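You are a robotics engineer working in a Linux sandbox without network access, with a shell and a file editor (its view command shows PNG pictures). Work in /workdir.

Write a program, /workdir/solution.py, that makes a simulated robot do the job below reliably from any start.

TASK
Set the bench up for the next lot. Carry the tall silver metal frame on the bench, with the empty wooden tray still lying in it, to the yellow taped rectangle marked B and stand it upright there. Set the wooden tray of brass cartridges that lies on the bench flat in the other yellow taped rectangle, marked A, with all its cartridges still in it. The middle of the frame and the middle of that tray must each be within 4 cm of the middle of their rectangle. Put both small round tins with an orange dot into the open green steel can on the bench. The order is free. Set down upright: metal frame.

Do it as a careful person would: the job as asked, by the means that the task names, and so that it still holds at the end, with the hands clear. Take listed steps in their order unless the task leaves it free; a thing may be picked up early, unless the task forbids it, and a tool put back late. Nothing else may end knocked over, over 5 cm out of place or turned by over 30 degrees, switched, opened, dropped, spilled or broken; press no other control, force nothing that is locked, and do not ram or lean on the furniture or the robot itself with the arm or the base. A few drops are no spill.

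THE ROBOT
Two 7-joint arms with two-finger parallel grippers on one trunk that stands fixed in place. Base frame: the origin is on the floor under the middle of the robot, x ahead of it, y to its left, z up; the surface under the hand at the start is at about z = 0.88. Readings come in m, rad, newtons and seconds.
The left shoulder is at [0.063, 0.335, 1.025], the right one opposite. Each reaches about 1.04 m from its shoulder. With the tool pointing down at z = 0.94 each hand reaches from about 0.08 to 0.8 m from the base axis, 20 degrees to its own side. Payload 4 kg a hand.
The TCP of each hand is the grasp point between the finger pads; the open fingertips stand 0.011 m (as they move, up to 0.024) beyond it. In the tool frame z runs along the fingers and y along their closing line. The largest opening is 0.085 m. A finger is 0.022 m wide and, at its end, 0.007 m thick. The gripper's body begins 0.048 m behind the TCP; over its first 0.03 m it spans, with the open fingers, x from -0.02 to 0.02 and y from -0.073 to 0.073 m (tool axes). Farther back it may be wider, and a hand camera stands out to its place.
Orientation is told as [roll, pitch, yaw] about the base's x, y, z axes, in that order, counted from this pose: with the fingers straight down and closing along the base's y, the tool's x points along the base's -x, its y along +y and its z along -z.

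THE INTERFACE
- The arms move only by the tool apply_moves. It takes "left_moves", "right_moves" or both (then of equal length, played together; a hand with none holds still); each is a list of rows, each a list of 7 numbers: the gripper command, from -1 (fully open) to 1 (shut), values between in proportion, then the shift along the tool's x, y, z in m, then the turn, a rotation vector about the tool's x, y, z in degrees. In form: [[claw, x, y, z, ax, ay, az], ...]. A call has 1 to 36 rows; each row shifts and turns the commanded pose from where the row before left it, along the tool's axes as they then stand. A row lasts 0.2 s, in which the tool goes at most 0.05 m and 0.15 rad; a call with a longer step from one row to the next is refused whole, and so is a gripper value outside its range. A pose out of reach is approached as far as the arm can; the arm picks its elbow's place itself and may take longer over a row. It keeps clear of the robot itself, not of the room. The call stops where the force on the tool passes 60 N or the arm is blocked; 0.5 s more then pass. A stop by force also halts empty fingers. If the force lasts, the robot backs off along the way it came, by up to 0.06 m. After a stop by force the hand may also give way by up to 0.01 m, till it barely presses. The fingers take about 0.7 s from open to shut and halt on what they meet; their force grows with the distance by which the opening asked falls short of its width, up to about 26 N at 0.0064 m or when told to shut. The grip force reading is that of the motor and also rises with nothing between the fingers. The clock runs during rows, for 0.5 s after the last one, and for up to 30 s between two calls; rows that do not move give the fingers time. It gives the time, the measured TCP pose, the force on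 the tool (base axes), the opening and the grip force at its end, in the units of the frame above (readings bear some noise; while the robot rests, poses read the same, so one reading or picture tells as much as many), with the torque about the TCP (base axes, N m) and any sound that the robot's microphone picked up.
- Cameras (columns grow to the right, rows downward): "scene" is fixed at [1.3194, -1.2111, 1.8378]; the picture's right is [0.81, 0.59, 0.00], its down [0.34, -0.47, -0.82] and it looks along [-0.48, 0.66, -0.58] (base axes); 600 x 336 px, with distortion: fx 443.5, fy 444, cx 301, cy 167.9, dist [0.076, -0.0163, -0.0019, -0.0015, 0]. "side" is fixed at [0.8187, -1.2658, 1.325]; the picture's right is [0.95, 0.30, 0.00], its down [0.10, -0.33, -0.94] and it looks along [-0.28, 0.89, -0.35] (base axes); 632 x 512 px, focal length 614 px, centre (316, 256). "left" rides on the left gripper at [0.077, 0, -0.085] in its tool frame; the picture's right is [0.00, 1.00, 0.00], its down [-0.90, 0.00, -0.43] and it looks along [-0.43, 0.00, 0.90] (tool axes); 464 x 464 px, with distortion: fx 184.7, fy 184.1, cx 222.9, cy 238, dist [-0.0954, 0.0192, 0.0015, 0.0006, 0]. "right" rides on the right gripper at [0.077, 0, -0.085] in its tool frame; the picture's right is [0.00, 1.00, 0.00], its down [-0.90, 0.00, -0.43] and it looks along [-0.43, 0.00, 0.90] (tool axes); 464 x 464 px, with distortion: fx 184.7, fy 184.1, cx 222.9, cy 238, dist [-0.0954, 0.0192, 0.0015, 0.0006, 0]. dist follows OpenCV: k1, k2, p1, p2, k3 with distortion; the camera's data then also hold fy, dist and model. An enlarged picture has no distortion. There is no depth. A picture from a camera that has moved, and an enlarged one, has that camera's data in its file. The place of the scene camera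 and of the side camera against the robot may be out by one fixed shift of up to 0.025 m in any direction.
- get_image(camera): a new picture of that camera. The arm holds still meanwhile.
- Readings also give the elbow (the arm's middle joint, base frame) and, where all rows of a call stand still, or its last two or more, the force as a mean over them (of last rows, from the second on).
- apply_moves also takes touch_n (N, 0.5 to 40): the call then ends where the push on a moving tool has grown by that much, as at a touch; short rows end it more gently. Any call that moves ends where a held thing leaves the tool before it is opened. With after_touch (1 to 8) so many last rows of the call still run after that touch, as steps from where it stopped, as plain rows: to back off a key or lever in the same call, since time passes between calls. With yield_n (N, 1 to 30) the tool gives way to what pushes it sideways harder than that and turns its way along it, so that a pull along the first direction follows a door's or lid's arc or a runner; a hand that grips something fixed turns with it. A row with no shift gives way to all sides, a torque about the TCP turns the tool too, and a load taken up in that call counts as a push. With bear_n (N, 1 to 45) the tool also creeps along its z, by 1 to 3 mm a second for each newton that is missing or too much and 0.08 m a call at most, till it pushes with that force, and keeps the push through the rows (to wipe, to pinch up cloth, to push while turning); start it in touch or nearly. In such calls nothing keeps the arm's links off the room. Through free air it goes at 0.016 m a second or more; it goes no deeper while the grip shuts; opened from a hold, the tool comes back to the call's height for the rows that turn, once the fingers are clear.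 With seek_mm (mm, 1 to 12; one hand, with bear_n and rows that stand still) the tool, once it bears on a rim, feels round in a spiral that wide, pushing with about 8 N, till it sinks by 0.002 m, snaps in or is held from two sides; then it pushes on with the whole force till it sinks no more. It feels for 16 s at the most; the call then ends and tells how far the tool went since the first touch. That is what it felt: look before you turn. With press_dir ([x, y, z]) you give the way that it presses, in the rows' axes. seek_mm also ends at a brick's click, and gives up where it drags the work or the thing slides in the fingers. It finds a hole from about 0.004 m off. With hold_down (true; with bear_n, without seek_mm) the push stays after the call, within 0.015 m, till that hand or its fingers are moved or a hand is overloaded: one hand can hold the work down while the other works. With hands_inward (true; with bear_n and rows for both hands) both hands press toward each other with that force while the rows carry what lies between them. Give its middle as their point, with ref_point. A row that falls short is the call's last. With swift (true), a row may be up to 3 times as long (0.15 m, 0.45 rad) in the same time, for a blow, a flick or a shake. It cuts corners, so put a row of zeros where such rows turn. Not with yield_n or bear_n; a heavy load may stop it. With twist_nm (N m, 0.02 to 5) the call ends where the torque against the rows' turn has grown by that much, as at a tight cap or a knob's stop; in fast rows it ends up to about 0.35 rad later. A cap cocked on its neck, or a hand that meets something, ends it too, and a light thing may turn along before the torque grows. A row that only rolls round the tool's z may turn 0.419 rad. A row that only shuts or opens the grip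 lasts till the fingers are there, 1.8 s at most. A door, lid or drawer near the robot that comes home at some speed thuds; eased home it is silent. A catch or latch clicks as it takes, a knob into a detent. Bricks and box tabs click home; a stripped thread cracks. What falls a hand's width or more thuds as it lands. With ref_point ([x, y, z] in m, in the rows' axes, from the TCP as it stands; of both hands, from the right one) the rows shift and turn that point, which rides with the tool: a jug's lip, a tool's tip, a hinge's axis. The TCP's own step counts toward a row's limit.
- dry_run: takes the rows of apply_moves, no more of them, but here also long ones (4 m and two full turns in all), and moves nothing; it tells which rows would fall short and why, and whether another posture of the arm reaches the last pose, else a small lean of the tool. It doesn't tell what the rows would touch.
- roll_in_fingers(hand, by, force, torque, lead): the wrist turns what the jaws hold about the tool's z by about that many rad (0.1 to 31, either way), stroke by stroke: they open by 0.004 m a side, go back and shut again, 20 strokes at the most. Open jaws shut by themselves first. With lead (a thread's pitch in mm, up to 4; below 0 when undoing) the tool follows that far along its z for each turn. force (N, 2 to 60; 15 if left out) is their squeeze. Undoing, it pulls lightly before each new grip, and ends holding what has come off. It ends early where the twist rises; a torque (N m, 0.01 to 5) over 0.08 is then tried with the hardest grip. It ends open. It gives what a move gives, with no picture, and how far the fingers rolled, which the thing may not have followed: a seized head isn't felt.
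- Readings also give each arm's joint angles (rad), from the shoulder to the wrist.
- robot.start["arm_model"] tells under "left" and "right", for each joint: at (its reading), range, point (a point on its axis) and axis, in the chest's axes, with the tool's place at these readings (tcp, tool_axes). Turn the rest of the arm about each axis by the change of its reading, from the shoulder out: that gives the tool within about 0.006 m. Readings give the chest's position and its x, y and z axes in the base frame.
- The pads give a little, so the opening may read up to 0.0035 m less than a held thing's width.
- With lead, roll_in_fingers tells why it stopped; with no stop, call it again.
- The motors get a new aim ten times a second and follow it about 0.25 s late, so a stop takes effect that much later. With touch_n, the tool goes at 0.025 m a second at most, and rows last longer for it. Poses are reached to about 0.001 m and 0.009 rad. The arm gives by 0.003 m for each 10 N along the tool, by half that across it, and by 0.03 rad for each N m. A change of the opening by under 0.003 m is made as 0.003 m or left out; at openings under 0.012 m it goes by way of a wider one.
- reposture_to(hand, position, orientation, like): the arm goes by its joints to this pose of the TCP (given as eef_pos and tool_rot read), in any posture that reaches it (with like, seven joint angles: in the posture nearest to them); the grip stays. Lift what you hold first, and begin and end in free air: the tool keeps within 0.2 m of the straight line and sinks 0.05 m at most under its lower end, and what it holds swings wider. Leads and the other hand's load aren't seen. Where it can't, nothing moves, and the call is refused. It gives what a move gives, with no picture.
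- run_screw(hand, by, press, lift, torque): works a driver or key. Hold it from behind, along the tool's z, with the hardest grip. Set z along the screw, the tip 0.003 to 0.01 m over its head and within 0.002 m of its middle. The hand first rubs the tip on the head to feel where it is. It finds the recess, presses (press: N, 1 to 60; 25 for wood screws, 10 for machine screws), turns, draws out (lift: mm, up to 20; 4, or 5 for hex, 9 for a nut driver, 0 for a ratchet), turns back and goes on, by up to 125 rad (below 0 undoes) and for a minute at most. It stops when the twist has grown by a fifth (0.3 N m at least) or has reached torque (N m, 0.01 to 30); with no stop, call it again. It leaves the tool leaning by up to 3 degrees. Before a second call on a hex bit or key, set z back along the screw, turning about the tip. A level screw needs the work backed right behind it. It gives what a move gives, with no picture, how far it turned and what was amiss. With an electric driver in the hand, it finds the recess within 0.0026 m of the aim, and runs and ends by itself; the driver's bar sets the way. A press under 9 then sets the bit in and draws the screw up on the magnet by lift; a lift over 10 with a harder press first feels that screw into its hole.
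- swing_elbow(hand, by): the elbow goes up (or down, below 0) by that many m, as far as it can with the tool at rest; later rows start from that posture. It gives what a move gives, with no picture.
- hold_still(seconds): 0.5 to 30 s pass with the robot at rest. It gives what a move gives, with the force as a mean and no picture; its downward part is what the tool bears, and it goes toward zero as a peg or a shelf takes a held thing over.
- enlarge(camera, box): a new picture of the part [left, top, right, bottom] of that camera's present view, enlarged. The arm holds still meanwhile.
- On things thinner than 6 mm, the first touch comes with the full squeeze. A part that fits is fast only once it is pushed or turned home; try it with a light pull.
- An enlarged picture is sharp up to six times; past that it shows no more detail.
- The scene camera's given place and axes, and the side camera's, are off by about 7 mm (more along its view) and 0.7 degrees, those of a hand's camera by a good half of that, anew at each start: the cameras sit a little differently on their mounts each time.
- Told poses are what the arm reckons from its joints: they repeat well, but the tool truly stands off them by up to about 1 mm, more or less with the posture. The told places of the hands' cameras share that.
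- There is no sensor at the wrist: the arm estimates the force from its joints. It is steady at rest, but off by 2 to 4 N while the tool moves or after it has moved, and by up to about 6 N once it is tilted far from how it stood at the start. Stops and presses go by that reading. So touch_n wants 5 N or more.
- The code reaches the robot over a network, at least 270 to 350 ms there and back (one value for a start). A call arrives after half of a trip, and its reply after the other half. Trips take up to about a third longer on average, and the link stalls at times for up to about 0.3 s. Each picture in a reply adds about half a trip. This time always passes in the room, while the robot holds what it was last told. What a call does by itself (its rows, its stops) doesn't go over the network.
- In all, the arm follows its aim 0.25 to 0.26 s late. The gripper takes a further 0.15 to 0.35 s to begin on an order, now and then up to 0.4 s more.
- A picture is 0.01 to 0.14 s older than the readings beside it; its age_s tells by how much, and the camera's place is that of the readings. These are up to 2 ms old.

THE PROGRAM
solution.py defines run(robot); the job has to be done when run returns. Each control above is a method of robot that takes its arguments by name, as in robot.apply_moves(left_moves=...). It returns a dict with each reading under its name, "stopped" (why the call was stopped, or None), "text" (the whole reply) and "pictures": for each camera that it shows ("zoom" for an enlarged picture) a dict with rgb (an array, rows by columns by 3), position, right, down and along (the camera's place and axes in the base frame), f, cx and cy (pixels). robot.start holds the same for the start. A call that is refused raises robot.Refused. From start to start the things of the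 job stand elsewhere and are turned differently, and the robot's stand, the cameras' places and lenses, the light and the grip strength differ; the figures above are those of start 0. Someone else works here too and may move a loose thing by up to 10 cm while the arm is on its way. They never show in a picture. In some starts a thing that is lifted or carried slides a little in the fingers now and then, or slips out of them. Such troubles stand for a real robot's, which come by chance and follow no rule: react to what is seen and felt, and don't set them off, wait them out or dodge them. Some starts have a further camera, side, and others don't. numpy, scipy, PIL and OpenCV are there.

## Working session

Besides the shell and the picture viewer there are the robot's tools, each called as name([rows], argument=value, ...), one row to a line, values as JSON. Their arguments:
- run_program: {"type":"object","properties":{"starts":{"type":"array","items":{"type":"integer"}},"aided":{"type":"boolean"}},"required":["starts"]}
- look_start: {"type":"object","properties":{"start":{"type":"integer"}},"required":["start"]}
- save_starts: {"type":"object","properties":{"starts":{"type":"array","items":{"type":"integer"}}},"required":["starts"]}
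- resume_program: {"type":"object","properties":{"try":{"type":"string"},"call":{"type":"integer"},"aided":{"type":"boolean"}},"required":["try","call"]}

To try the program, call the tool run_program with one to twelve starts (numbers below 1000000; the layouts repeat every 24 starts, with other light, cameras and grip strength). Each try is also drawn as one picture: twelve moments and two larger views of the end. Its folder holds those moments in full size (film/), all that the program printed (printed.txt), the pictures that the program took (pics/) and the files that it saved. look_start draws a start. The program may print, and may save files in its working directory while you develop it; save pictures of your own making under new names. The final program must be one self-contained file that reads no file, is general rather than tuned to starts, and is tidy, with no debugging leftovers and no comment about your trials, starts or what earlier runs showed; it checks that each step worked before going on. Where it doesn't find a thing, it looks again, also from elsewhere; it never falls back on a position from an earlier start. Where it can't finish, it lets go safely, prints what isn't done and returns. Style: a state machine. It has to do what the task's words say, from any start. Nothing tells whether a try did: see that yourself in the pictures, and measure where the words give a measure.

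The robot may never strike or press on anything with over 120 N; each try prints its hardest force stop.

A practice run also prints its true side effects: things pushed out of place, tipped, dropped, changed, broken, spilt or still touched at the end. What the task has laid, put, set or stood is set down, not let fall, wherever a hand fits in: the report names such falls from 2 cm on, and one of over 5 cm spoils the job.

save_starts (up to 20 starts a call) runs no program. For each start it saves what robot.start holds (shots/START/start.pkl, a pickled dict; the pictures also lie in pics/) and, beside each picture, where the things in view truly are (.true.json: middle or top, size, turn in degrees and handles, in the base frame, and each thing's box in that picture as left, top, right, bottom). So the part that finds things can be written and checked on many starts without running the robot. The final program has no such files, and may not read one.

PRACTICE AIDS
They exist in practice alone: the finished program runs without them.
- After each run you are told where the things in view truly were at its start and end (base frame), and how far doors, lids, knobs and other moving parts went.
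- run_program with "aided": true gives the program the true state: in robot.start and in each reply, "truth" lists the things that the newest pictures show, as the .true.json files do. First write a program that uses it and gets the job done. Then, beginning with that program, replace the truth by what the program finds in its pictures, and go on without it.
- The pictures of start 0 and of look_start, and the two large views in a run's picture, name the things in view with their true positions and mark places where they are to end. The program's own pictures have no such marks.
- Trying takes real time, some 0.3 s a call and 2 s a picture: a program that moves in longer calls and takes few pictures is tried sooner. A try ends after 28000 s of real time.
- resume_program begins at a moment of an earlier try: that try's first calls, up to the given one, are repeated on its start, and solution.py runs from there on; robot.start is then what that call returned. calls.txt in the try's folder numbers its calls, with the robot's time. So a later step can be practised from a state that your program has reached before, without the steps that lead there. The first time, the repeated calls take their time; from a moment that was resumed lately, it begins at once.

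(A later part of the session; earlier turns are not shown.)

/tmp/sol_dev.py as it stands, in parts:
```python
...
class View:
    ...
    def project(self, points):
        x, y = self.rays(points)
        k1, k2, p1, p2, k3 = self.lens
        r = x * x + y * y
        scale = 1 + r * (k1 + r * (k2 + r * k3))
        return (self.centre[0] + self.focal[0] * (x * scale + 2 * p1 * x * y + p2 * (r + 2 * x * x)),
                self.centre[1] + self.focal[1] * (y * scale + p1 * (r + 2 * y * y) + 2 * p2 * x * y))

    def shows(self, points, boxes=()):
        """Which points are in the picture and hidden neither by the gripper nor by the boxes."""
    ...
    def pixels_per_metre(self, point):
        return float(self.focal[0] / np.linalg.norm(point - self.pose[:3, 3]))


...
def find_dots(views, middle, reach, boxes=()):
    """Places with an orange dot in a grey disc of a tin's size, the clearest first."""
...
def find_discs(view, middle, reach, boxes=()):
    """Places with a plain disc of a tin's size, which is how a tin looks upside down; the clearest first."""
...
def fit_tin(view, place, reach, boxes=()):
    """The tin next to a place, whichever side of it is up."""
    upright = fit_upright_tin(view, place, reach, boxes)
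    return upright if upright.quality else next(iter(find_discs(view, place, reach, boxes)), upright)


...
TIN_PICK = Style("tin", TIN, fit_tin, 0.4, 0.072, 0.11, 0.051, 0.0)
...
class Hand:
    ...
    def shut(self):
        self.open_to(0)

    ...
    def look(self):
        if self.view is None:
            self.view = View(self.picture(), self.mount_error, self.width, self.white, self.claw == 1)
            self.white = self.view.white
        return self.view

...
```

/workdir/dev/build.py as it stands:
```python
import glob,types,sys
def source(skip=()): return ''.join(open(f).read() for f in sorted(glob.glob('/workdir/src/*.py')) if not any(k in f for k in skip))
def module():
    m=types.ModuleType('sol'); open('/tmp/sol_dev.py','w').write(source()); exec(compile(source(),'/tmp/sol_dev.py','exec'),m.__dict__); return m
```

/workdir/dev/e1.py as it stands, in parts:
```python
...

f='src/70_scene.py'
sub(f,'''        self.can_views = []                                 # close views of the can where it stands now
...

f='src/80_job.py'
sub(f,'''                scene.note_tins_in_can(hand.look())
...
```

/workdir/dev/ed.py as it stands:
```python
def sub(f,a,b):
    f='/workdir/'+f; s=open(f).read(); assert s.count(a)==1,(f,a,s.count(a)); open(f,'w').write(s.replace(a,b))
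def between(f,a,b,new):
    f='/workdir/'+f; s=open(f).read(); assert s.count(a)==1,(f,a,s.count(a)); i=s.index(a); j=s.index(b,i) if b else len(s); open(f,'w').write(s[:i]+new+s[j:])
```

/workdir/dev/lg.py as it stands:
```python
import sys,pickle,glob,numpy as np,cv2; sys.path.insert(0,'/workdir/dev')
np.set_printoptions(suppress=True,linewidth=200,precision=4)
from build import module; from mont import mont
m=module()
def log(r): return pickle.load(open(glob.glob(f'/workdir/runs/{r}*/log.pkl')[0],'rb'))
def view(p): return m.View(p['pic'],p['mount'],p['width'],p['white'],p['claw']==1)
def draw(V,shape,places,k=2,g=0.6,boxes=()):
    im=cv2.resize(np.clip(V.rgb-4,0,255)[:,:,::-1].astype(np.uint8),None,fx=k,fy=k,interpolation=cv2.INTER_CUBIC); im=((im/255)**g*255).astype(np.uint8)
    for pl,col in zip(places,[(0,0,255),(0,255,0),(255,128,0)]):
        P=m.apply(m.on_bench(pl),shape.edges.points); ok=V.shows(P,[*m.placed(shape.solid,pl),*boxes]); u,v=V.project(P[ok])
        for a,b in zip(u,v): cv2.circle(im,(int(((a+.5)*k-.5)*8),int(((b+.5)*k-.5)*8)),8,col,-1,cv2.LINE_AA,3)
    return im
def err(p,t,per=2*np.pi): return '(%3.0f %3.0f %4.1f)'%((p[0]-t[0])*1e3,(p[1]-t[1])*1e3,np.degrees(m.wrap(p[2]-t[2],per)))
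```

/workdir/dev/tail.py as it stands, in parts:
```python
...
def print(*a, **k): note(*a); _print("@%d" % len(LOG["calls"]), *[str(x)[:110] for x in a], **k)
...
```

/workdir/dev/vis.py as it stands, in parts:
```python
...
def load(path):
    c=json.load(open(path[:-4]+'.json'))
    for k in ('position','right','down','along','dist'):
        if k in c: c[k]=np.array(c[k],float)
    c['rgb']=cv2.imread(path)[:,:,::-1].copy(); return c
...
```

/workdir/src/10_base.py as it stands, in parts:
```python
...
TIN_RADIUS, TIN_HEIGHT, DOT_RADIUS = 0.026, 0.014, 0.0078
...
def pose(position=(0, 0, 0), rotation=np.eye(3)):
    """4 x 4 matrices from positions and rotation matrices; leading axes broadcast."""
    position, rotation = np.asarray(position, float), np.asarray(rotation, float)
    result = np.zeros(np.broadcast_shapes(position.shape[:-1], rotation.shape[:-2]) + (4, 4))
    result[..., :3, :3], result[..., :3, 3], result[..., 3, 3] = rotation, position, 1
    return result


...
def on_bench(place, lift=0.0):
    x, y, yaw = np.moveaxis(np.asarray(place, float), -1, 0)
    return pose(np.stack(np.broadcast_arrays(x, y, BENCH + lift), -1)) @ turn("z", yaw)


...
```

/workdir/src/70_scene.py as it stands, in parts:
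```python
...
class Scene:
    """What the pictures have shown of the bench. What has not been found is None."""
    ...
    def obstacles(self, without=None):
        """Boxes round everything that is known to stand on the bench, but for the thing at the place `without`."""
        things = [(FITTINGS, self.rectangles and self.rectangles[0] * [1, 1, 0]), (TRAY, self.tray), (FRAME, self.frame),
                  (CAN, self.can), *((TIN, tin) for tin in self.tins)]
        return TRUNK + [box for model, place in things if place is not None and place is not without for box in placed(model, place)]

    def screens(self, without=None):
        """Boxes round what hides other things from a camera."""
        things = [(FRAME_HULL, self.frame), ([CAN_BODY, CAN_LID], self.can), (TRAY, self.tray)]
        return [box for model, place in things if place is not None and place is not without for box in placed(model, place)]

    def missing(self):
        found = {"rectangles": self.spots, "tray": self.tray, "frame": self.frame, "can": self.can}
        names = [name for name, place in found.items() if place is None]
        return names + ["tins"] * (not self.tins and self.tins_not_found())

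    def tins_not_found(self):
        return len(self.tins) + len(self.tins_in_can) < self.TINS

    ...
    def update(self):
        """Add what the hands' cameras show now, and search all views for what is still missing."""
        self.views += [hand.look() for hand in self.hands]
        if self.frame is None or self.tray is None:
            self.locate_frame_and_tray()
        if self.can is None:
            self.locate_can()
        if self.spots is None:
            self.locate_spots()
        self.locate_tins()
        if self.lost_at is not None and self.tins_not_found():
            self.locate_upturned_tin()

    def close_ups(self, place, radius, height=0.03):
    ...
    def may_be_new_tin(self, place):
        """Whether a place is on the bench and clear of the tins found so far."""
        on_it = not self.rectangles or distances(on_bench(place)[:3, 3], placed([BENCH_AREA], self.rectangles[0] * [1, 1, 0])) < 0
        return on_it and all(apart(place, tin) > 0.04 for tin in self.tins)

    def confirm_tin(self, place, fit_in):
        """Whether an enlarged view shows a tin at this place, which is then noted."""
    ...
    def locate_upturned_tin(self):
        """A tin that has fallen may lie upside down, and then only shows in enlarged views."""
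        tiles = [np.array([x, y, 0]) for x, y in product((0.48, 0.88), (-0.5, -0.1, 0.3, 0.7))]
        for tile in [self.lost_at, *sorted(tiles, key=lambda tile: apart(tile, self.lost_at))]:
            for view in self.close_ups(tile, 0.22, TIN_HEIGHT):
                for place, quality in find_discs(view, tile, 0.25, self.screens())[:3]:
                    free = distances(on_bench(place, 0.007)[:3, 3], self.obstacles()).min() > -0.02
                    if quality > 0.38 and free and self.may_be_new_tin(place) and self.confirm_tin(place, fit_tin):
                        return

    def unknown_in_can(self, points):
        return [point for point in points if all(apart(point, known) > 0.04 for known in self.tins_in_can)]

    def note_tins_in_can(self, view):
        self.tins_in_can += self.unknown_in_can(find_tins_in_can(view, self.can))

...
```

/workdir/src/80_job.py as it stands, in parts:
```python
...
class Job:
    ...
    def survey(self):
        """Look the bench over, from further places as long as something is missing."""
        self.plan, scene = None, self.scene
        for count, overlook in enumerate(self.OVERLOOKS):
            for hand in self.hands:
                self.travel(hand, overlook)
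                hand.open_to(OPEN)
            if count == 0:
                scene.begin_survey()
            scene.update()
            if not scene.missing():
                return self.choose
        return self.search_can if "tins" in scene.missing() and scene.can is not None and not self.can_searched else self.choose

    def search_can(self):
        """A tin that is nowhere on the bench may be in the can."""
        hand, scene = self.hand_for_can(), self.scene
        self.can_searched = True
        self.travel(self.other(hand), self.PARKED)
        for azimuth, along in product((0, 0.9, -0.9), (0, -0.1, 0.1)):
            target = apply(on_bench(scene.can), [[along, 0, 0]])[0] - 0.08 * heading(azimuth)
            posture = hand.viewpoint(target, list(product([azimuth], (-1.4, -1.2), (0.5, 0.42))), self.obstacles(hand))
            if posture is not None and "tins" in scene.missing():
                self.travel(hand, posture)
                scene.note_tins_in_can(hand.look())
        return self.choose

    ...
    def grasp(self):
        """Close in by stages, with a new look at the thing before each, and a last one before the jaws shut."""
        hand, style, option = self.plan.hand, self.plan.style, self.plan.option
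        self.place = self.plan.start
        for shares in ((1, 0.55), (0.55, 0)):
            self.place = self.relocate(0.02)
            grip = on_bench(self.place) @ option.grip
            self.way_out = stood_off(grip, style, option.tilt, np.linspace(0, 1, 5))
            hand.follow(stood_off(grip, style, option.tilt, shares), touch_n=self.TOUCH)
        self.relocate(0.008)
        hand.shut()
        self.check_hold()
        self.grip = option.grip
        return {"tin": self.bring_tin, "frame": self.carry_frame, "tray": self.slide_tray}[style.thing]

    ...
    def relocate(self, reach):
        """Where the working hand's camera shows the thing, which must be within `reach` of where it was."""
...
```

run_program(starts=[24,25,27,29,31,33,36,38], aided=true)

```text
start 24: the program ran to its end; ended at 272 s after 136 calls; force stops 0; side effects: desiccant is still touched; desiccant was dropped, not set down; orange-dot desiccant tin was let fall 19 cm into its place; picture: runs/027_start24/film.png
truly, at the start (base frame, m): metal frame middle [0.376, -0.264, 1.045], turned 88.0 degrees; taped spot B top [0.75, 0.02, 0.88], turned -90.0 degrees; part-filled wooden tray middle [0.466, -0.674, 0.893], turned 122.0 degrees; taped spot A top [0.75, -0.25, 0.88], turned -90.0 degrees; orange-dot desiccant tin middle [0.42, 0.379, 0.887], turned 87.0 degrees; orange-dot desiccant tin middle [0.33, 0.29, 0.887], turned 123.0 degrees; empty wooden tray middle [0.376, -0.264, 0.897], turned 88.0 degrees
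truly, at the end (base frame, m): metal frame middle [0.376, -0.264, 1.045], turned 88.0 degrees; taped spot B top [0.75, 0.02, 0.88], turned -90.0 degrees; part-filled wooden tray middle [0.466, -0.674, 0.893], turned 122.0 degrees; taped spot A top [0.75, -0.25, 0.88], turned -90.0 degrees; orange-dot desiccant tin middle [0.614, 0.309, 0.887], turned 85.0 degrees; orange-dot desiccant tin middle [0.329, 0.29, 0.997], turned 123.0 degrees; bench scale tare button middle [0.612, 0.42, 0.944], slid to -0.0 (shut 0.0, open 0.002)
truly, parts that move: can lid turns from 0 (shut) to 103 (open) degrees: 103 at the start, 103 to 103 on the way, 103 at the end; bench scale tare button slides from 0 (shut) to 2 (open) mm: -0 at the start, -0 to -0 on the way, -0 at the end; left bench drawer slides from 0 (shut) to 360 (open) mm: 0 at the start, 0 to 0 on the way, 0 at the end
@39 bring_tin heard: thud
@39 test release at [0.52 0.36 1.05] tilt 6
@40 Setback in bring_tin: test
@59 upturned search 2 calls [[0.477, 0.372]]
@73 test release at [0.6  0.31 1.09] tilt 12
@74 Setback in bring_tin: test
@93 upturned search 2 calls [[0.616, 0.307]]
@104 Setback in grasp: the tin is not where it was seen before
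@124 upturned search 2 calls [[0.616, 0.307]]
)).run()
         ~~~~~~~~~~~~~~~~~~~~~^^
  File "solution.py", line 1362, in run
    state = state()
  File "solution.py", line 1718, in g
    NOW["state"], NOW["job"] = name, self; note("->", name); r = f(self); sc = self.scene
                                                                 ~^^^^^^
  File "solution.py", line 1464, in bring_tin
    self.travel_with_tin(self.entry_way[0])
    ~~~~~~~~~~~~~~~~~~~~^^^^^^^^^^^^^^^^^^^
  File "solution.py", line 1756, in _dropping
    pts = polyline(way, 12); T = hand.arm.tool(pts)[:, :3, 3]; s = np.concatenate([[0], np.cumsum(np.linalg.norm(np.diff(T, axis=0), axis=1))])
  File "solution.py", line 101, in polyline
    legs = [np.linspace(a, b, steps, endpoint=False) for a, b in zip(corners[:-1], corners[1:])]
                                                                     ~~~~~~~^^^^^
TypeError: 'NoneType' object is not subscriptable

real 267 cpu 56

start 25: the program ran to its end; ended at 408 s after 232 calls; force stops 0; side effects: desiccant was dropped, not set down; orange-dot desiccant tin was let fall 22 cm into its place; picture: runs/027_start25/film.png
truly, at the start (base frame, m): metal frame middle [0.515, 0.041, 1.045], turned 30.0 degrees; taped spot B top [0.8, 0.07, 0.88], turned -90.0 degrees; part-filled wooden tray middle [0.643, -0.529, 0.893], turned -147.0 degrees; taped spot A top [0.8, -0.2, 0.88], turned -90.0 degrees; orange-dot desiccant tin middle [0.476, 0.313, 0.887], turned 11.0 degrees; orange-dot desiccant tin middle [0.555, 0.503, 0.887], turned 153.0 degrees; empty wooden tray middle [0.515, 0.041, 0.897], turned 30.0 degrees
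truly, at the end (base frame, m): metal frame middle [0.515, 0.041, 1.045], turned 30.0 degrees; taped spot B top [0.8, 0.07, 0.88], turned -90.0 degrees; part-filled wooden tray middle [0.643, -0.529, 0.893], turned -147.0 degrees; taped spot A top [0.8, -0.2, 0.88], turned -90.0 degrees; orange-dot desiccant tin middle [0.742, 0.289, 0.891], turned 54.0 degrees; lot 2208 steel can top [0.8, 0.31, 0.883], turned 90.0 degrees; orange-dot desiccant tin middle [0.727, 0.354, 0.891], turned 8.0 degrees
truly, parts that move: bench scale tare button slides from 0 (shut) to 2 (open) mm: -0 at the start, -0 to -0 on the way, -0 at the end; left bench drawer slides from 0 (shut) to 360 (open) mm: 0 at the start, 0 to 0 on the way, 0 at the end; can lid turns from 0 (shut) to 103 (open) degrees: 103 at the start, 103 to 103 on the way, 103 at the end; can latch turns from 0 (shut) to 70 (open) degrees: -0 at the start, -0 to -0 on the way, -0 at the end
@31 Setback in bring_tin: stopped in row 5 (left hand): the held thing left the tool; the commanded pose is now th
@57 bring_tin heard: thud
@57 Setback in bring_tin: stopped (left hand): the held thing left the tool; the commanded pose is now the measure
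@81 bring_tin heard: thud
@81 Setback in bring_tin: stopped (left hand): the held thing left the tool; the commanded pose is now the measure
@107 bring_tin heard: thud
@107 test release at [0.76 0.34 1.13] tilt 26
@108 Setback in bring_tin: test
@136 upturned search 13 calls [[1.106, -0.65]]
@189 upturned search 16 calls []
@211 upturned search 9 calls []
@232 upturned search 7 calls [[1.051, 0.1]]
@232 Not done: the frame is not seen standing in B
@232 Not done: the tray of cartridges is not seen lying in A
@232 Not done: not both tins are seen in the can
real 410 cpu 93

start 27: the program ran to its end; ended at 282 s after 144 calls; force stops 0; side effects: desiccant was dropped, not set down; desiccant was dropped, not set down; orange-dot desiccant tin was let fall 23 cm into its place; orange-dot desiccant tin was let fall 23 cm into its place; picture: runs/027_start27/film.png
truly, at the start (base frame, m): metal frame middle [0.543, 0.007, 1.045], turned 71.0 degrees; taped spot B top [0.8, 0.02, 0.88], turned -90.0 degrees; part-filled wooden tray middle [0.466, -0.415, 0.893], turned -173.0 degrees; taped spot A top [0.8, -0.25, 0.88], turned -90.0 degrees; orange-dot desiccant tin middle [0.408, 0.352, 0.887], turned 129.0 degrees; lot 2208 steel can top [0.8, 0.26, 0.883], turned 90.0 degrees; orange-dot desiccant tin middle [0.561, 0.449, 0.887], turned 72.0 degrees; empty wooden tray middle [0.543, 0.007, 0.897], turned 71.0 degrees; brass cartridge middle [0.452, -0.308, 0.893], turned -80.0 degrees; brass cartridge middle [0.455, -0.329, 0.893], turned -80.0 degrees; brass cartridge middle [0.458, -0.351, 0.893], turned -80.0 degrees
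truly, at the end (base frame, m): metal frame middle [0.543, 0.007, 1.045], turned 71.0 degrees; taped spot B top [0.8, 0.02, 0.88], turned -90.0 degrees; part-filled wooden tray middle [0.466, -0.415, 0.893], turned -173.0 degrees; taped spot A top [0.8, -0.25, 0.88], turned -90.0 degrees; orange-dot desiccant tin middle [0.717, 0.257, 0.891], turned -1.0 degrees; lot 2208 steel can top [0.8, 0.26, 0.883], turned 90.0 degrees; orange-dot desiccant tin middle [0.807, 0.263, 0.891], turned 171.0 degrees
truly, parts that move: bench scale tare button slides from 0 (shut) to 2 (open) mm: -0 at the start, -0 to -0 on the way, -0 at the end; left bench drawer slides from 0 (shut) to 360 (open) mm: 0 at the start, 0 to 0 on the way, 0 at the end; can lid turns from 0 (shut) to 103 (open) degrees: 103 at the start, 103 to 103 on the way, 103 at the end; can latch turns from 0 (shut) to 70 (open) degrees: -0 at the start, -0 to -0 on the way, -0 at the end
@33 bring_tin heard: click
@33 test release at [0.64 0.42 1.08] tilt 12
@34 Setback in bring_tin: test
@49 upturned search 2 calls [[0.543, 0.416]]
@58 Setback in grasp: the tin is not where it was seen before
@75 upturned search 2 calls [[0.543, 0.418]]
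@90 test release at [0.74 0.32 1.13] tilt 25
@91 Setback in bring_tin: test
@109 upturned search 2 calls [[0.684, 0.39]]
@124 bring_tin heard: thud
@124 test release at [0.71 0.25 1.13] tilt 26
@125 Setback in bring_tin: test
@144 upturned search 3 calls [[0.684, 0.39]]
@144 Not done: the frame is not seen standing in B
@144 Not done: the tray of cartridges is not seen lying in A
@144 Not done: not both tins are seen in the can
real 288 cpu 70

start 29: the program ran to its end; ended at 143 s after 80 calls; force stops 0; side effects: desiccant is still touched; desiccant was dropped, not set down; orange-dot desiccant tin was let fall 21 cm into its place; picture: runs/027_start29/film.png
truly, at the start (base frame, m): metal frame middle [0.429, 0.056, 1.045], turned -134.0 degrees; taped spot B top [0.75, 0.07, 0.88], turned -90.0 degrees; part-filled wooden tray middle [0.524, -0.532, 0.893], turned -110.0 degrees; taped spot A top [0.75, -0.2, 0.88], turned -90.0 degrees; orange-dot desiccant tin middle [0.494, 0.405, 0.887], turned -12.0 degrees; lot 2208 steel can top [0.75, 0.31, 0.883], turned 90.0 degrees; orange-dot desiccant tin middle [0.367, 0.292, 0.887], turned 107.0 degrees; empty wooden tray middle [0.429, 0.056, 0.897], turned -134.0 degrees
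truly, at the end (base frame, m): metal frame middle [0.429, 0.056, 1.045], turned -134.0 degrees; taped spot B top [0.75, 0.07, 0.88], turned -90.0 degrees; part-filled wooden tray middle [0.524, -0.532, 0.893], turned -110.0 degrees; taped spot A top [0.75, -0.2, 0.88], turned -90.0 degrees; orange-dot desiccant tin middle [0.636, 0.352, 0.891], turned -124.0 degrees; lot 2208 steel can top [0.75, 0.31, 0.883], turned 90.0 degrees; orange-dot desiccant tin middle [0.367, 0.291, 0.997], turned 107.0 degrees; empty wooden tray middle [0.429, 0.056, 0.897], turned -134.0 degrees; bench scale tare button middle [0.611, 0.47, 0.944], slid to -0.0 (shut 0.0, open 0.002); left bench drawer middle [0.449, 0.55, 0.752], slid to 0.0 (shut 0.0, open 0.36); lot 2208 steel can middle [0.746, 0.31, 0.971], turned 90.0 degrees
truly, parts that move: bench scale tare button slides from 0 (shut) to 2 (open) mm: -0 at the start, -0 to -0 on the way, -0 at the end; left bench drawer slides from 0 (shut) to 360 (open) mm: 0 at the start, 0 to 0 on the way, 0 at the end; can lid turns from 0 (shut) to 103 (open) degrees: 103 at the start, 103 to 103 on the way, 103 at the end; can latch turns from 0 (shut) to 70 (open) degrees: -0 at the start, -0 to -0 on the way, -0 at the end
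@36 bring_tin heard: thud
@36 test release at [0.63 0.36 1.14] tilt 22
@37 Setback in bring_tin: test
@68 upturned search 13 calls [[1.046, -0.611]]
)).run()
         ~~~~~~~~~~~~~~~~~~~~~^^
  File "solution.py", line 1362, in run
    state = state()
  File "solution.py", line 1718, in g
    NOW["state"], NOW["job"] = name, self; note("->", name); r = f(self); sc = self.scene
                                                                 ~^^^^^^
  File "solution.py", line 1464, in bring_tin
    self.travel_with_tin(self.entry_way[0])
    ~~~~~~~~~~~~~~~~~~~~^^^^^^^^^^^^^^^^^^^
  File "solution.py", line 1756, in _dropping
    pts = polyline(way, 12); T = hand.arm.tool(pts)[:, :3, 3]; s = np.concatenate([[0], np.cumsum(np.linalg.norm(np.diff(T, axis=0), axis=1))])
  File "solution.py", line 101, in polyline
    legs = [np.linspace(a, b, steps, endpoint=False) for a, b in zip(corners[:-1], corners[1:])]
                                                                     ~~~~~~~^^^^^
TypeError: 'NoneType' object is not subscriptable

real 155 cpu 34

start 31: the program ran to its end; ended at 366 s after 222 calls; force stops 0; side effects: desiccant was dropped, not set down; orange-dot desiccant tin was let fall 10 cm into its place; picture: runs/027_start31/film.png
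truly, at the start (base frame, m): metal frame middle [0.408, 0.055, 1.045], turned 10.0 degrees; taped spot B top [0.75, 0.07, 0.88], turned -90.0 degrees; part-filled wooden tray middle [0.398, -0.438, 0.893], turned -170.0 degrees; taped spot A top [0.75, -0.2, 0.88], turned -90.0 degrees; orange-dot desiccant tin middle [0.471, 0.345, 0.887], turned 64.0 degrees; orange-dot desiccant tin middle [0.446, 0.456, 0.887], turned 36.0 degrees; can lid middle [0.589, 0.308, 1.209], turned to 103.0 degrees (shut 0.0, open 103.0); can latch middle [0.597, 0.308, 1.372], turned to -0.0 degrees (shut 0.0, open 70.0); empty wooden tray middle [0.408, 0.055, 0.897], turned 10.0 degrees; brass cartridge middle [0.379, -0.332, 0.893], turned -77.0 degrees
truly, at the end (base frame, m): metal frame middle [0.408, 0.055, 1.045], turned 10.0 degrees; taped spot B top [0.75, 0.07, 0.88], turned -90.0 degrees; part-filled wooden tray middle [0.398, -0.438, 0.893], turned -170.0 degrees; taped spot A top [0.75, -0.2, 0.88], turned -90.0 degrees; orange-dot desiccant tin middle [0.754, 0.447, 0.992], turned 180.0 degrees; orange-dot desiccant tin middle [0.757, 0.347, 0.891], turned 180.0 degrees; can latch middle [0.597, 0.308, 1.372], turned to -0.0 degrees (shut 0.0, open 70.0); can lid middle [0.589, 0.308, 1.209], turned to 103.0 degrees (shut 0.0, open 103.0)
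truly, parts that move: can lid turns from 0 (shut) to 103 (open) degrees: 103 at the start, 103 to 103 on the way, 103 at the end; can latch turns from 0 (shut) to 70 (open) degrees: -0 at the start, -0 to -0 on the way, -0 at the end; bench scale tare button slides from 0 (shut) to 2 (open) mm: -0 at the start, -0 to -0 on the way, -0 at the end; left bench drawer slides from 0 (shut) to 360 (open) mm: 0 at the start, 0 to 0 on the way, 0 at the end
@42 bring_tin heard: thud
@42 test release at [0.76 0.36 1.13] tilt 39
@43 Setback in bring_tin: test
@71 upturned search 9 calls [[1.091, -0.326]]
@89 bring_tin heard: thud
@89 test release at [0.52 0.53 1.16] tilt 11
@90 Setback in bring_tin: test
@126 upturned search 17 calls [[1.043, -0.599]]
@141 test release at [0.74 0.41 1.13] tilt 35
@142 Setback in bring_tin: test
@176 upturned search 15 calls []
@198 upturned search 9 calls []
@222 upturned search 10 calls [[1.034, -0.337]]
@222 Not done: the frame is not seen standing in B
@222 Not done: the tray of cartridges is not seen lying in A
@222 Not done: not both tins are seen in the can
real 377 cpu 77

start 33: the program ran to its end; ended at 104 s after 49 calls; force stops 0; side effects: desiccant is still touched; picture: runs/027_start33/film.png
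truly, at the start (base frame, m): metal frame middle [0.403, -0.196, 1.045], turned 36.0 degrees; taped spot B top [0.75, 0.07, 0.88], turned -90.0 degrees; part-filled wooden tray middle [0.416, -0.465, 0.893], turned 133.0 degrees; taped spot A top [0.75, -0.2, 0.88], turned -90.0 degrees; orange-dot desiccant tin middle [0.401, 0.065, 0.887], turned -149.0 degrees; orange-dot desiccant tin middle [0.377, 0.362, 0.887], turned 69.0 degrees; empty wooden tray middle [0.403, -0.196, 0.897], turned 36.0 degrees; brass cartridge middle [0.495, -0.391, 0.893], turned -134.0 degrees; brass cartridge middle [0.463, -0.421, 0.893], turned -134.0 degrees
truly, at the end (base frame, m): metal frame middle [0.403, -0.196, 1.045], turned 36.0 degrees; taped spot B top [0.75, 0.07, 0.88], turned -90.0 degrees; part-filled wooden tray middle [0.416, -0.465, 0.893], turned 133.0 degrees; taped spot A top [0.75, -0.2, 0.88], turned -90.0 degrees; orange-dot desiccant tin middle [0.401, 0.065, 0.887], turned -149.0 degrees; orange-dot desiccant tin middle [0.376, 0.361, 0.997], turned 69.0 degrees; bench scale tare button middle [0.612, 0.47, 0.944], slid to -0.0 (shut 0.0, open 0.002); left bench drawer middle [0.449, 0.55, 0.752], slid to 0.0 (shut 0.0, open 0.36); lot 2208 steel can middle [0.746, 0.31, 0.971], turned 90.0 degrees
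truly, parts that move: can lid turns from 0 (shut) to 103 (open) degrees: 103 at the start, 103 to 103 on the way, 103 at the end; bench scale tare button slides from 0 (shut) to 2 (open) mm: -0 at the start, -0 to -0 on the way, -0 at the end; left bench drawer slides from 0 (shut) to 360 (open) mm: 0 at the start, 0 to 0 on the way, 0 at the end
)).run()
         ~~~~~~~~~~~~~~~~~~~~~^^
  File "solution.py", line 1362, in run
    state = state()
  File "solution.py", line 1718, in g
    NOW["state"], NOW["job"] = name, self; note("->", name); r = f(self); sc = self.scene
                                                                 ~^^^^^^
  File "solution.py", line 1464, in bring_tin
    self.travel_with_tin(self.entry_way[0])
    ~~~~~~~~~~~~~~~~~~~~^^^^^^^^^^^^^^^^^^^
  File "solution.py", line 1756, in _dropping
    pts = polyline(way, 12); T = hand.arm.tool(pts)[:, :3, 3]; s = np.concatenate([[0], np.cumsum(np.linalg.norm(np.diff(T, axis=0), axis=1))])
  File "solution.py", line 101, in polyline
    legs = [np.linspace(a, b, steps, endpoint=False) for a, b in zip(corners[:-1], corners[1:])]
                                                                     ~~~~~~~^^^^^
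TypeError: 'NoneType' object is not subscriptable

real 105 cpu 21

start 36: the program ran to its end; ended at 315 s after 169 calls; force stops 0; side effects: desiccant on the floor; desiccant was dropped, not set down; orange-dot desiccant tin was let fall 23 cm into its place; picture: runs/027_start36/film.png
truly, at the start (base frame, m): metal frame middle [0.537, -0.095, 1.045], turned -54.0 degrees; taped spot B top [0.85, 0.07, 0.88], turned -90.0 degrees; part-filled wooden tray middle [0.664, -0.56, 0.893], turned 117.0 degrees; taped spot A top [0.85, -0.2, 0.88], turned -90.0 degrees; orange-dot desiccant tin middle [0.622, 0.419, 0.887], turned 116.0 degrees; orange-dot desiccant tin middle [0.445, 0.448, 0.887], turned 133.0 degrees; empty wooden tray middle [0.537, -0.095, 0.897], turned -54.0 degrees
truly, at the end (base frame, m): metal frame middle [0.537, -0.095, 1.045], turned -54.0 degrees; taped spot B top [0.85, 0.07, 0.88], turned -90.0 degrees; part-filled wooden tray middle [0.664, -0.56, 0.893], turned 117.0 degrees; taped spot A top [0.85, -0.2, 0.88], turned -90.0 degrees; orange-dot desiccant tin middle [-0.707, 1.825, 0.007], turned 158.0 degrees; lot 2208 steel can top [0.85, 0.31, 0.883], turned 90.0 degrees; orange-dot desiccant tin middle [0.788, 0.314, 0.891], turned 142.0 degrees
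truly, parts that move: can lid turns from 0 (shut) to 103 (open) degrees: 103 at the start, 103 to 103 on the way, 103 at the end; bench scale tare button slides from 0 (shut) to 2 (open) mm: -0 at the start, -0 to -0 on the way, -0 at the end; can latch turns from 0 (shut) to 70 (open) degrees: -0 at the start, -0 to -0 on the way, -0 at the end; left bench drawer slides from 0 (shut) to 360 (open) mm: 0 at the start, 0 to 0 on the way, 0 at the end
@35 Setback in grasp: the tin is not where it was seen before
@62 test release at [0.77 0.32 1.13] tilt 27
@63 Setback in bring_tin: test
@85 upturned search 7 calls [[1.126, 0.745]]
@100 test release at [0.66 0.32 1.11] tilt 11
@101 Setback in bring_tin: test
@126 upturned search 11 calls [[1.127, 0.746]]
@142 bring_tin heard: thud
@142 test release at [0.71 0.41 1.12] tilt 54
@143 bring_tin heard: thud, thud
@143 Setback in bring_tin: test
@169 upturned search 11 calls [[1.1, 0.106]]
@169 Not done: the frame is not seen standing in B
@169 Not done: the tray of cartridges is not seen lying in A
@169 Not done: not both tins are seen in the can
real 320 cpu 74

start 38: the program ran to its end; ended at 487 s after 208 calls; force stops 0; side effects: none; picture: runs/027_start38/film.png
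truly, at the start (base frame, m): metal frame middle [0.448, -0.08, 1.045], turned 164.0 degrees; taped spot B top [0.8, 0.12, 0.88], turned -90.0 degrees; part-filled wooden tray middle [0.666, -0.47, 0.893], turned 59.0 degrees; taped spot A top [0.8, -0.15, 0.88], turned -90.0 degrees; orange-dot desiccant tin middle [0.434, 0.213, 0.887], turned 178.0 degrees; lot 2208 steel can top [0.8, 0.36, 0.883], turned 90.0 degrees; orange-dot desiccant tin middle [0.433, 0.493, 0.887], turned -113.0 degrees; empty wooden tray middle [0.448, -0.08, 0.897], turned 164.0 degrees
truly, at the end (base frame, m): metal frame middle [0.448, -0.08, 1.045], turned 164.0 degrees; taped spot B top [0.8, 0.12, 0.88], turned -90.0 degrees; part-filled wooden tray middle [0.666, -0.47, 0.893], turned 59.0 degrees; taped spot A top [0.8, -0.15, 0.88], turned -90.0 degrees; orange-dot desiccant tin middle [0.733, 0.338, 0.891], turned -83.0 degrees; lot 2208 steel can top [0.8, 0.36, 0.883], turned 90.0 degrees; orange-dot desiccant tin middle [0.788, 0.339, 0.891], turned 121.0 degrees
truly, parts that move: can lid turns from 0 (shut) to 103 (open) degrees: 103 at the start, 103 to 103 on the way, 103 at the end; bench scale tare button slides from 0 (shut) to 2 (open) mm: -0 at the start, -0 to -0 on the way, -0 at the end; left bench drawer slides from 0 (shut) to 360 (open) mm: 0 at the start, 0 to 0 on the way, 0 at the end; can latch turns from 0 (shut) to 70 (open) degrees: -0 at the start, -0 to -0 on the way, -0 at the end
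@36 Setback in bring_tin: stopped in row 5 (left hand): the held thing left the tool; the commanded pose is now th
@62 bring_tin heard: thud
@62 test release at [0.51 0.23 1.06] tilt 6
@63 Setback in bring_tin: test
@88 bring_tin heard: thud
@88 test release at [0.59 0.25 1.12] tilt 18
@89 Setback in bring_tin: test
@111 Setback in bring_tin: stopped in row 5 (left hand): the held thing left the tool; the commanded pose is now th
@135 Setback in bring_tin: stopped (left hand): the held thing left the tool; the commanded pose is now the measure
@208 Not done: the frame is not seen standing in B
@208 Not done: the tray of cartridges is not seen lying in A
real 442 cpu 98
```

```bash
cd /workdir/dev; grep -h -B4 "Setback in grasp" ../runs/027_start2[47]/events.txt | cut -c1-120; cat > t_d4.py <<'E'
from lg import *
ims=[]
def add(r,n,P):
    L=log(r); p=[p for p in L['pics'] if p['n']==n][0]; V=view(p); P=np.array([*P,0])
    im=((np.clip(V.rgb-4,0,255)[:,:,::-1]/255)**0.7*255).astype(np.uint8); u,v=V.project(np.array([*P[:2],0.894])); cv2.circle(im,(int(u),int(v)),int(0.04*V.pixels_per_metre(np.array([*P[:2],0.894]))),(0,0,255),1)
    print(r,n,m.fit_tin(V,P,0.02),m.find_discs(V,P,0.05)[:2],[(round(d.quality,2),d.place) for d in m.find_dots([V],P,(0.02,0.02))]); ims.append(cv2.resize(im,(260,260),interpolation=cv2.INTER_AREA))
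add('027_start24',104,(0.616,0.307)); add('027_start27',58,(0.543,0.416)); add('027_start25',136,(1.106,-0.65)); add('027_start25',232,(1.051,0.1))
add('027_start27',144,(0.684,0.39)); add('027_start31',71,(1.091,-0.326)); add('027_start31',126,(1.043,-0.599)); add('027_start36',85,(1.126,0.745))
cv2.imwrite('/workdir/v/a.png',np.vstack([np.hstack(ims[:4]),np.hstack(ims[4:])]))
E
python3 t_d4.py
```

```text
@99 -> grasp
@100   look tin(-3 1) q0.85 shift 6
@102   look tin(-2 0) q0.74 shift 1
@104   look tin(-2 0) q0.00 shift 0
@104 Setback in grasp: the tin is not where it was seen before
--
@53 -> grasp
@54   look tin(-0 -2) q0.91 shift 6
@56   look tin(1 -3) q0.63 shift 1
@58   look tin(2 -2) q0.40 shift 1
@58 Setback in grasp: the tin is not where it was seen before
027_start24 104 Sighting(place=array([0.616, 0.307, 0.   ]), quality=0.0) [] []
027_start27 58 Sighting(place=array([0.5455, 0.4215, 0.    ]), quality=0.4094242453575134) [Sighting(place=array([0.5455, 0.4215, 0.    ]), quality=0.4094412922859192)] []
027_start25 136 Sighting(place=array([ 1.1055, -0.6505,  0.    ]), quality=0.40741127729415894) [Sighting(place=array([ 1.1055, -0.6505,  0.    ]), quality=0.40740829706192017)] []
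027_start25 232 Sighting(place=array([1.0505, 0.0995, 0.    ]), quality=0.43928098678588867) [Sighting(place=array([1.0505, 0.0995, 0.    ]), quality=0.43926653265953064)] []
027_start27 144 Sighting(place=array([0.6805, 0.3895, 0.    ]), quality=0.3631133735179901) [Sighting(place=array([0.733, 0.394, 0.   ]), quality=0.3981335759162903), Sighting(place=array([0.6805, 0.3895, 0.    ]), quality=0.36312222480773926)] []
027_start31 71 Sighting(place=array([ 1.0425, -0.34  ,  0.    ]), quality=0.38230177760124207) [Sighting(place=array([ 1.104 , -0.3925,  0.    ]), quality=0.506108283996582), Sighting(place=array([ 1.044, -0.406,  0.   ]), quality=0.4165293276309967)] []
027_start31 126 Sighting(place=array([ 1.0904, -0.582 ,  0.    ]), quality=0.2565590858459473) [Sighting(place=array([ 1.0425, -0.6475,  0.    ]), quality=0.4224002957344055), Sighting(place=array([ 1.0455, -0.619 ,  0.    ]), quality=0.32297128438949585)] [(1.18, array([ 1.089, -0.581,  0.   ]))]
027_start36 85 Sighting(place=array([1.076 , 0.7475, 0.    ]), quality=0.39384323358535767) [Sighting(place=array([1.0775, 0.749 , 0.    ]), quality=0.3431180715560913), Sighting(place=array([1.127, 0.746, 0.   ]), quality=0.3181275427341461)] []
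```

View /workdir/v/a.png

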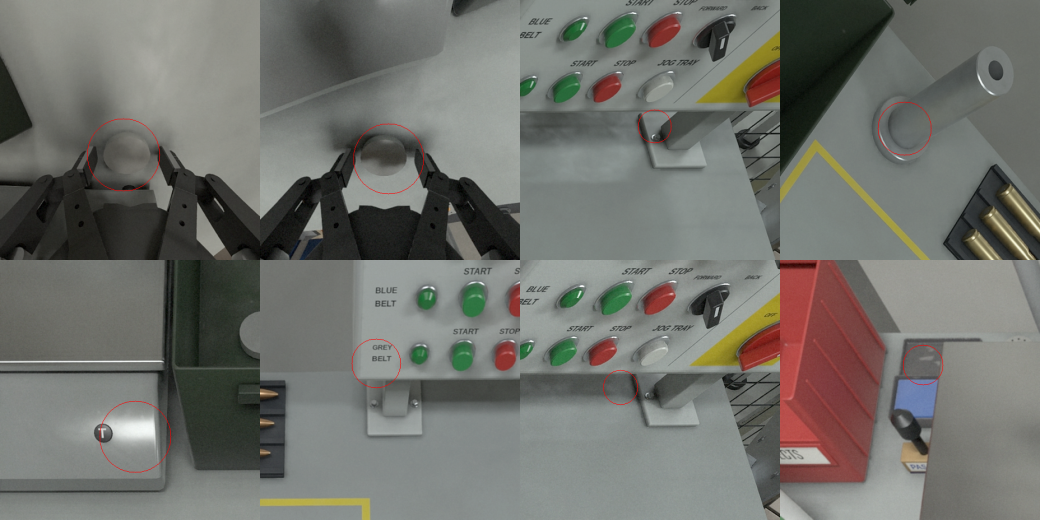

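```bash
cd /workdir/dev; cat > e3.py <<'E'
from ed import *
f='src/70_scene.py'
sub(f,'''        if self.lost_at is not None and self.tins_not_found():
            self.locate_upturned_tin()
''','')
sub(f,'''        return names + ["tins"] * (not self.tins and self.tins_not_found())
''','''        return names + ["tins"] * (self.tins_not_found() and (not self.tins or self.lost_at is not None))
''')
sub(f,'''        tiles = [np.array([x, y, 0]) for x, y in product((0.48, 0.88), (-0.5, -0.1, 0.3, 0.7))]
''','''        tiles, obstacles = [np.array([x, y, 0]) for x, y in product((0.48, 0.88), (-0.5, -0.1, 0.3, 0.7))], self.obstacles()
''')
between(f,'                for place, quality in find_discs','    def unknown_in_can','''                for place, quality in find_discs(view, tile, 0.25, self.screens()):
                    point = on_bench(place, TIN_HEIGHT)[None, :3, 3]
                    if quality > 0.4 and view.shows(point, obstacles) and self.may_be_new_tin(place) and self.confirm_tin(place, fit_tin):
                        return

''')
f='src/80_job.py'
between(f,'''            scene.update()
            if not scene.missing():''','    def search_can','''            scene.update()
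            if "tins" in scene.missing() and scene.lost_at is not None:
                if not self.can_searched and scene.can is not None:
                    return self.search_can
                scene.locate_upturned_tin()
            if not scene.missing():
                return self.choose
        return self.search_can if "tins" in scene.missing() and not self.can_searched and scene.can is not None else self.choose

''')
sub(f,'''                scene.note_tins_in_can(hand.look())
        return self.choose''','''                scene.note_tins_in_can(hand.look())
        return self.survey if scene.missing() else self.choose''')
sub(f,'''        """Close in by stages, with a new look at the thing before each, and a last one before the jaws shut."""''','''        """Close in by stages, with a new look at the thing before each."""''')
sub(f,'''        self.relocate(0.008)
''','''        if style is not TIN_PICK:       # a tin that is not between the jaws shows in their width
            self.relocate(0.008)
''')
E
python3 e3.py; cat > t_d5.py <<'E'
from lg import *
import types
for d in sorted(glob.glob('/workdir/runs/027*')):
    L=pickle.load(open(d+'/log.pkl','rb')); seen={}
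    for p in L['pics']:
        if not p['zoom'] or p['state']!='survey' or p['scene']['rectangles'] is None or p['scene']['can'] is None: continue
        V=view(p); S=m.Scene([]); sc=p['scene']; S.frame,S.tray,S.can,S.rectangles,S.tins=sc['frame'],sc['tray'],sc['can'],sc['rectangles'],sc['tins']
        z=V.pose[:3,:3]@np.array([(232-V.centre[0])/V.focal[0],(232-V.centre[1])/V.focal[1],1]); c=V.pose[:3,3]+z*(0.894-V.pose[2,3])/z[2]
        if z[2]>-0.1: continue
        obs=S.obstacles()
        for place,q in m.find_discs(V,c,0.3,S.screens()):
            if q>0.33 and V.shows(m.on_bench(place,0.014)[None,:3,3],obs) and S.may_be_new_tin(place): seen.setdefault(tuple(np.round(place[:2]/0.03)*0.03),[]).append(round(q,2))
    print(d[-11:],{'%.2f %.2f'%k:v for k,v in seen.items()},flush=True)
E
python3 t_d5.py
```

```text
027_start24 {'0.42 0.36': [0.69, 0.67], '0.33 0.30': [0.67, 0.67, 0.67, 0.66], '0.48 0.36': [0.86, 0.78], '0.63 0.81': [0.34], '0.63 0.30': [0.64, 0.65, 0.63, 0.62]}
027_start25 {'0.48 0.30': [0.67, 0.7], '0.57 0.51': [0.65], '0.72 0.78': [0.34, 0.34, 0.34], '0.57 0.48': [0.64, 0.65], '0.57 0.30': [0.69, 0.68, 0.69], '0.60 0.48': [0.63], '0.69 0.87': [0.33], '0.93 0.72': [0.35]}
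027_start27 {'0.42 0.33': [0.67, 0.7, 0.72, 0.67], '0.57 0.45': [0.64], '0.69 0.81': [0.33], '0.54 0.42': [0.75, 0.76, 0.76, 0.71]}
027_start29 {'0.51 0.39': [0.7], '0.36 0.30': [0.66, 0.67], '0.93 0.72': [0.34]}
027_start31 {'0.48 0.33': [0.68, 0.69], '0.45 0.45': [0.39, 0.53], '0.51 0.51': [0.64], '0.66 0.87': [0.33]}
027_start33 {'0.39 0.36': [0.72], '0.39 -0.42': [0.36], '0.33 -0.51': [0.34], '0.36 -0.57': [0.34], '0.33 -0.48': [0.33]}
027_start36 {'0.45 0.45': [0.63], '0.72 0.87': [0.34], '0.63 0.42': [0.67, 0.66, 0.64], '0.45 0.39': [0.74], '0.69 0.42': [0.33, 0.33, 0.33, 0.35, 0.35, 0.36], '1.08 0.75': [0.38, 0.36, 0.38, 0.36], '0.75 0.78': [0.33, 0.33], '0.66 0.33': [0.7], '1.14 0.75': [0.34, 0.33]}
027_start38 {'0.42 0.21': [0.71, 0.72], '0.42 0.48': [0.42], '0.45 0.48': [0.44, 0.45, 0.44, 0.45], '0.51 0.24': [0.71], '0.57 0.27': [0.68, 0.68, 0.66], '0.60 0.48': [0.64, 0.66]}
```

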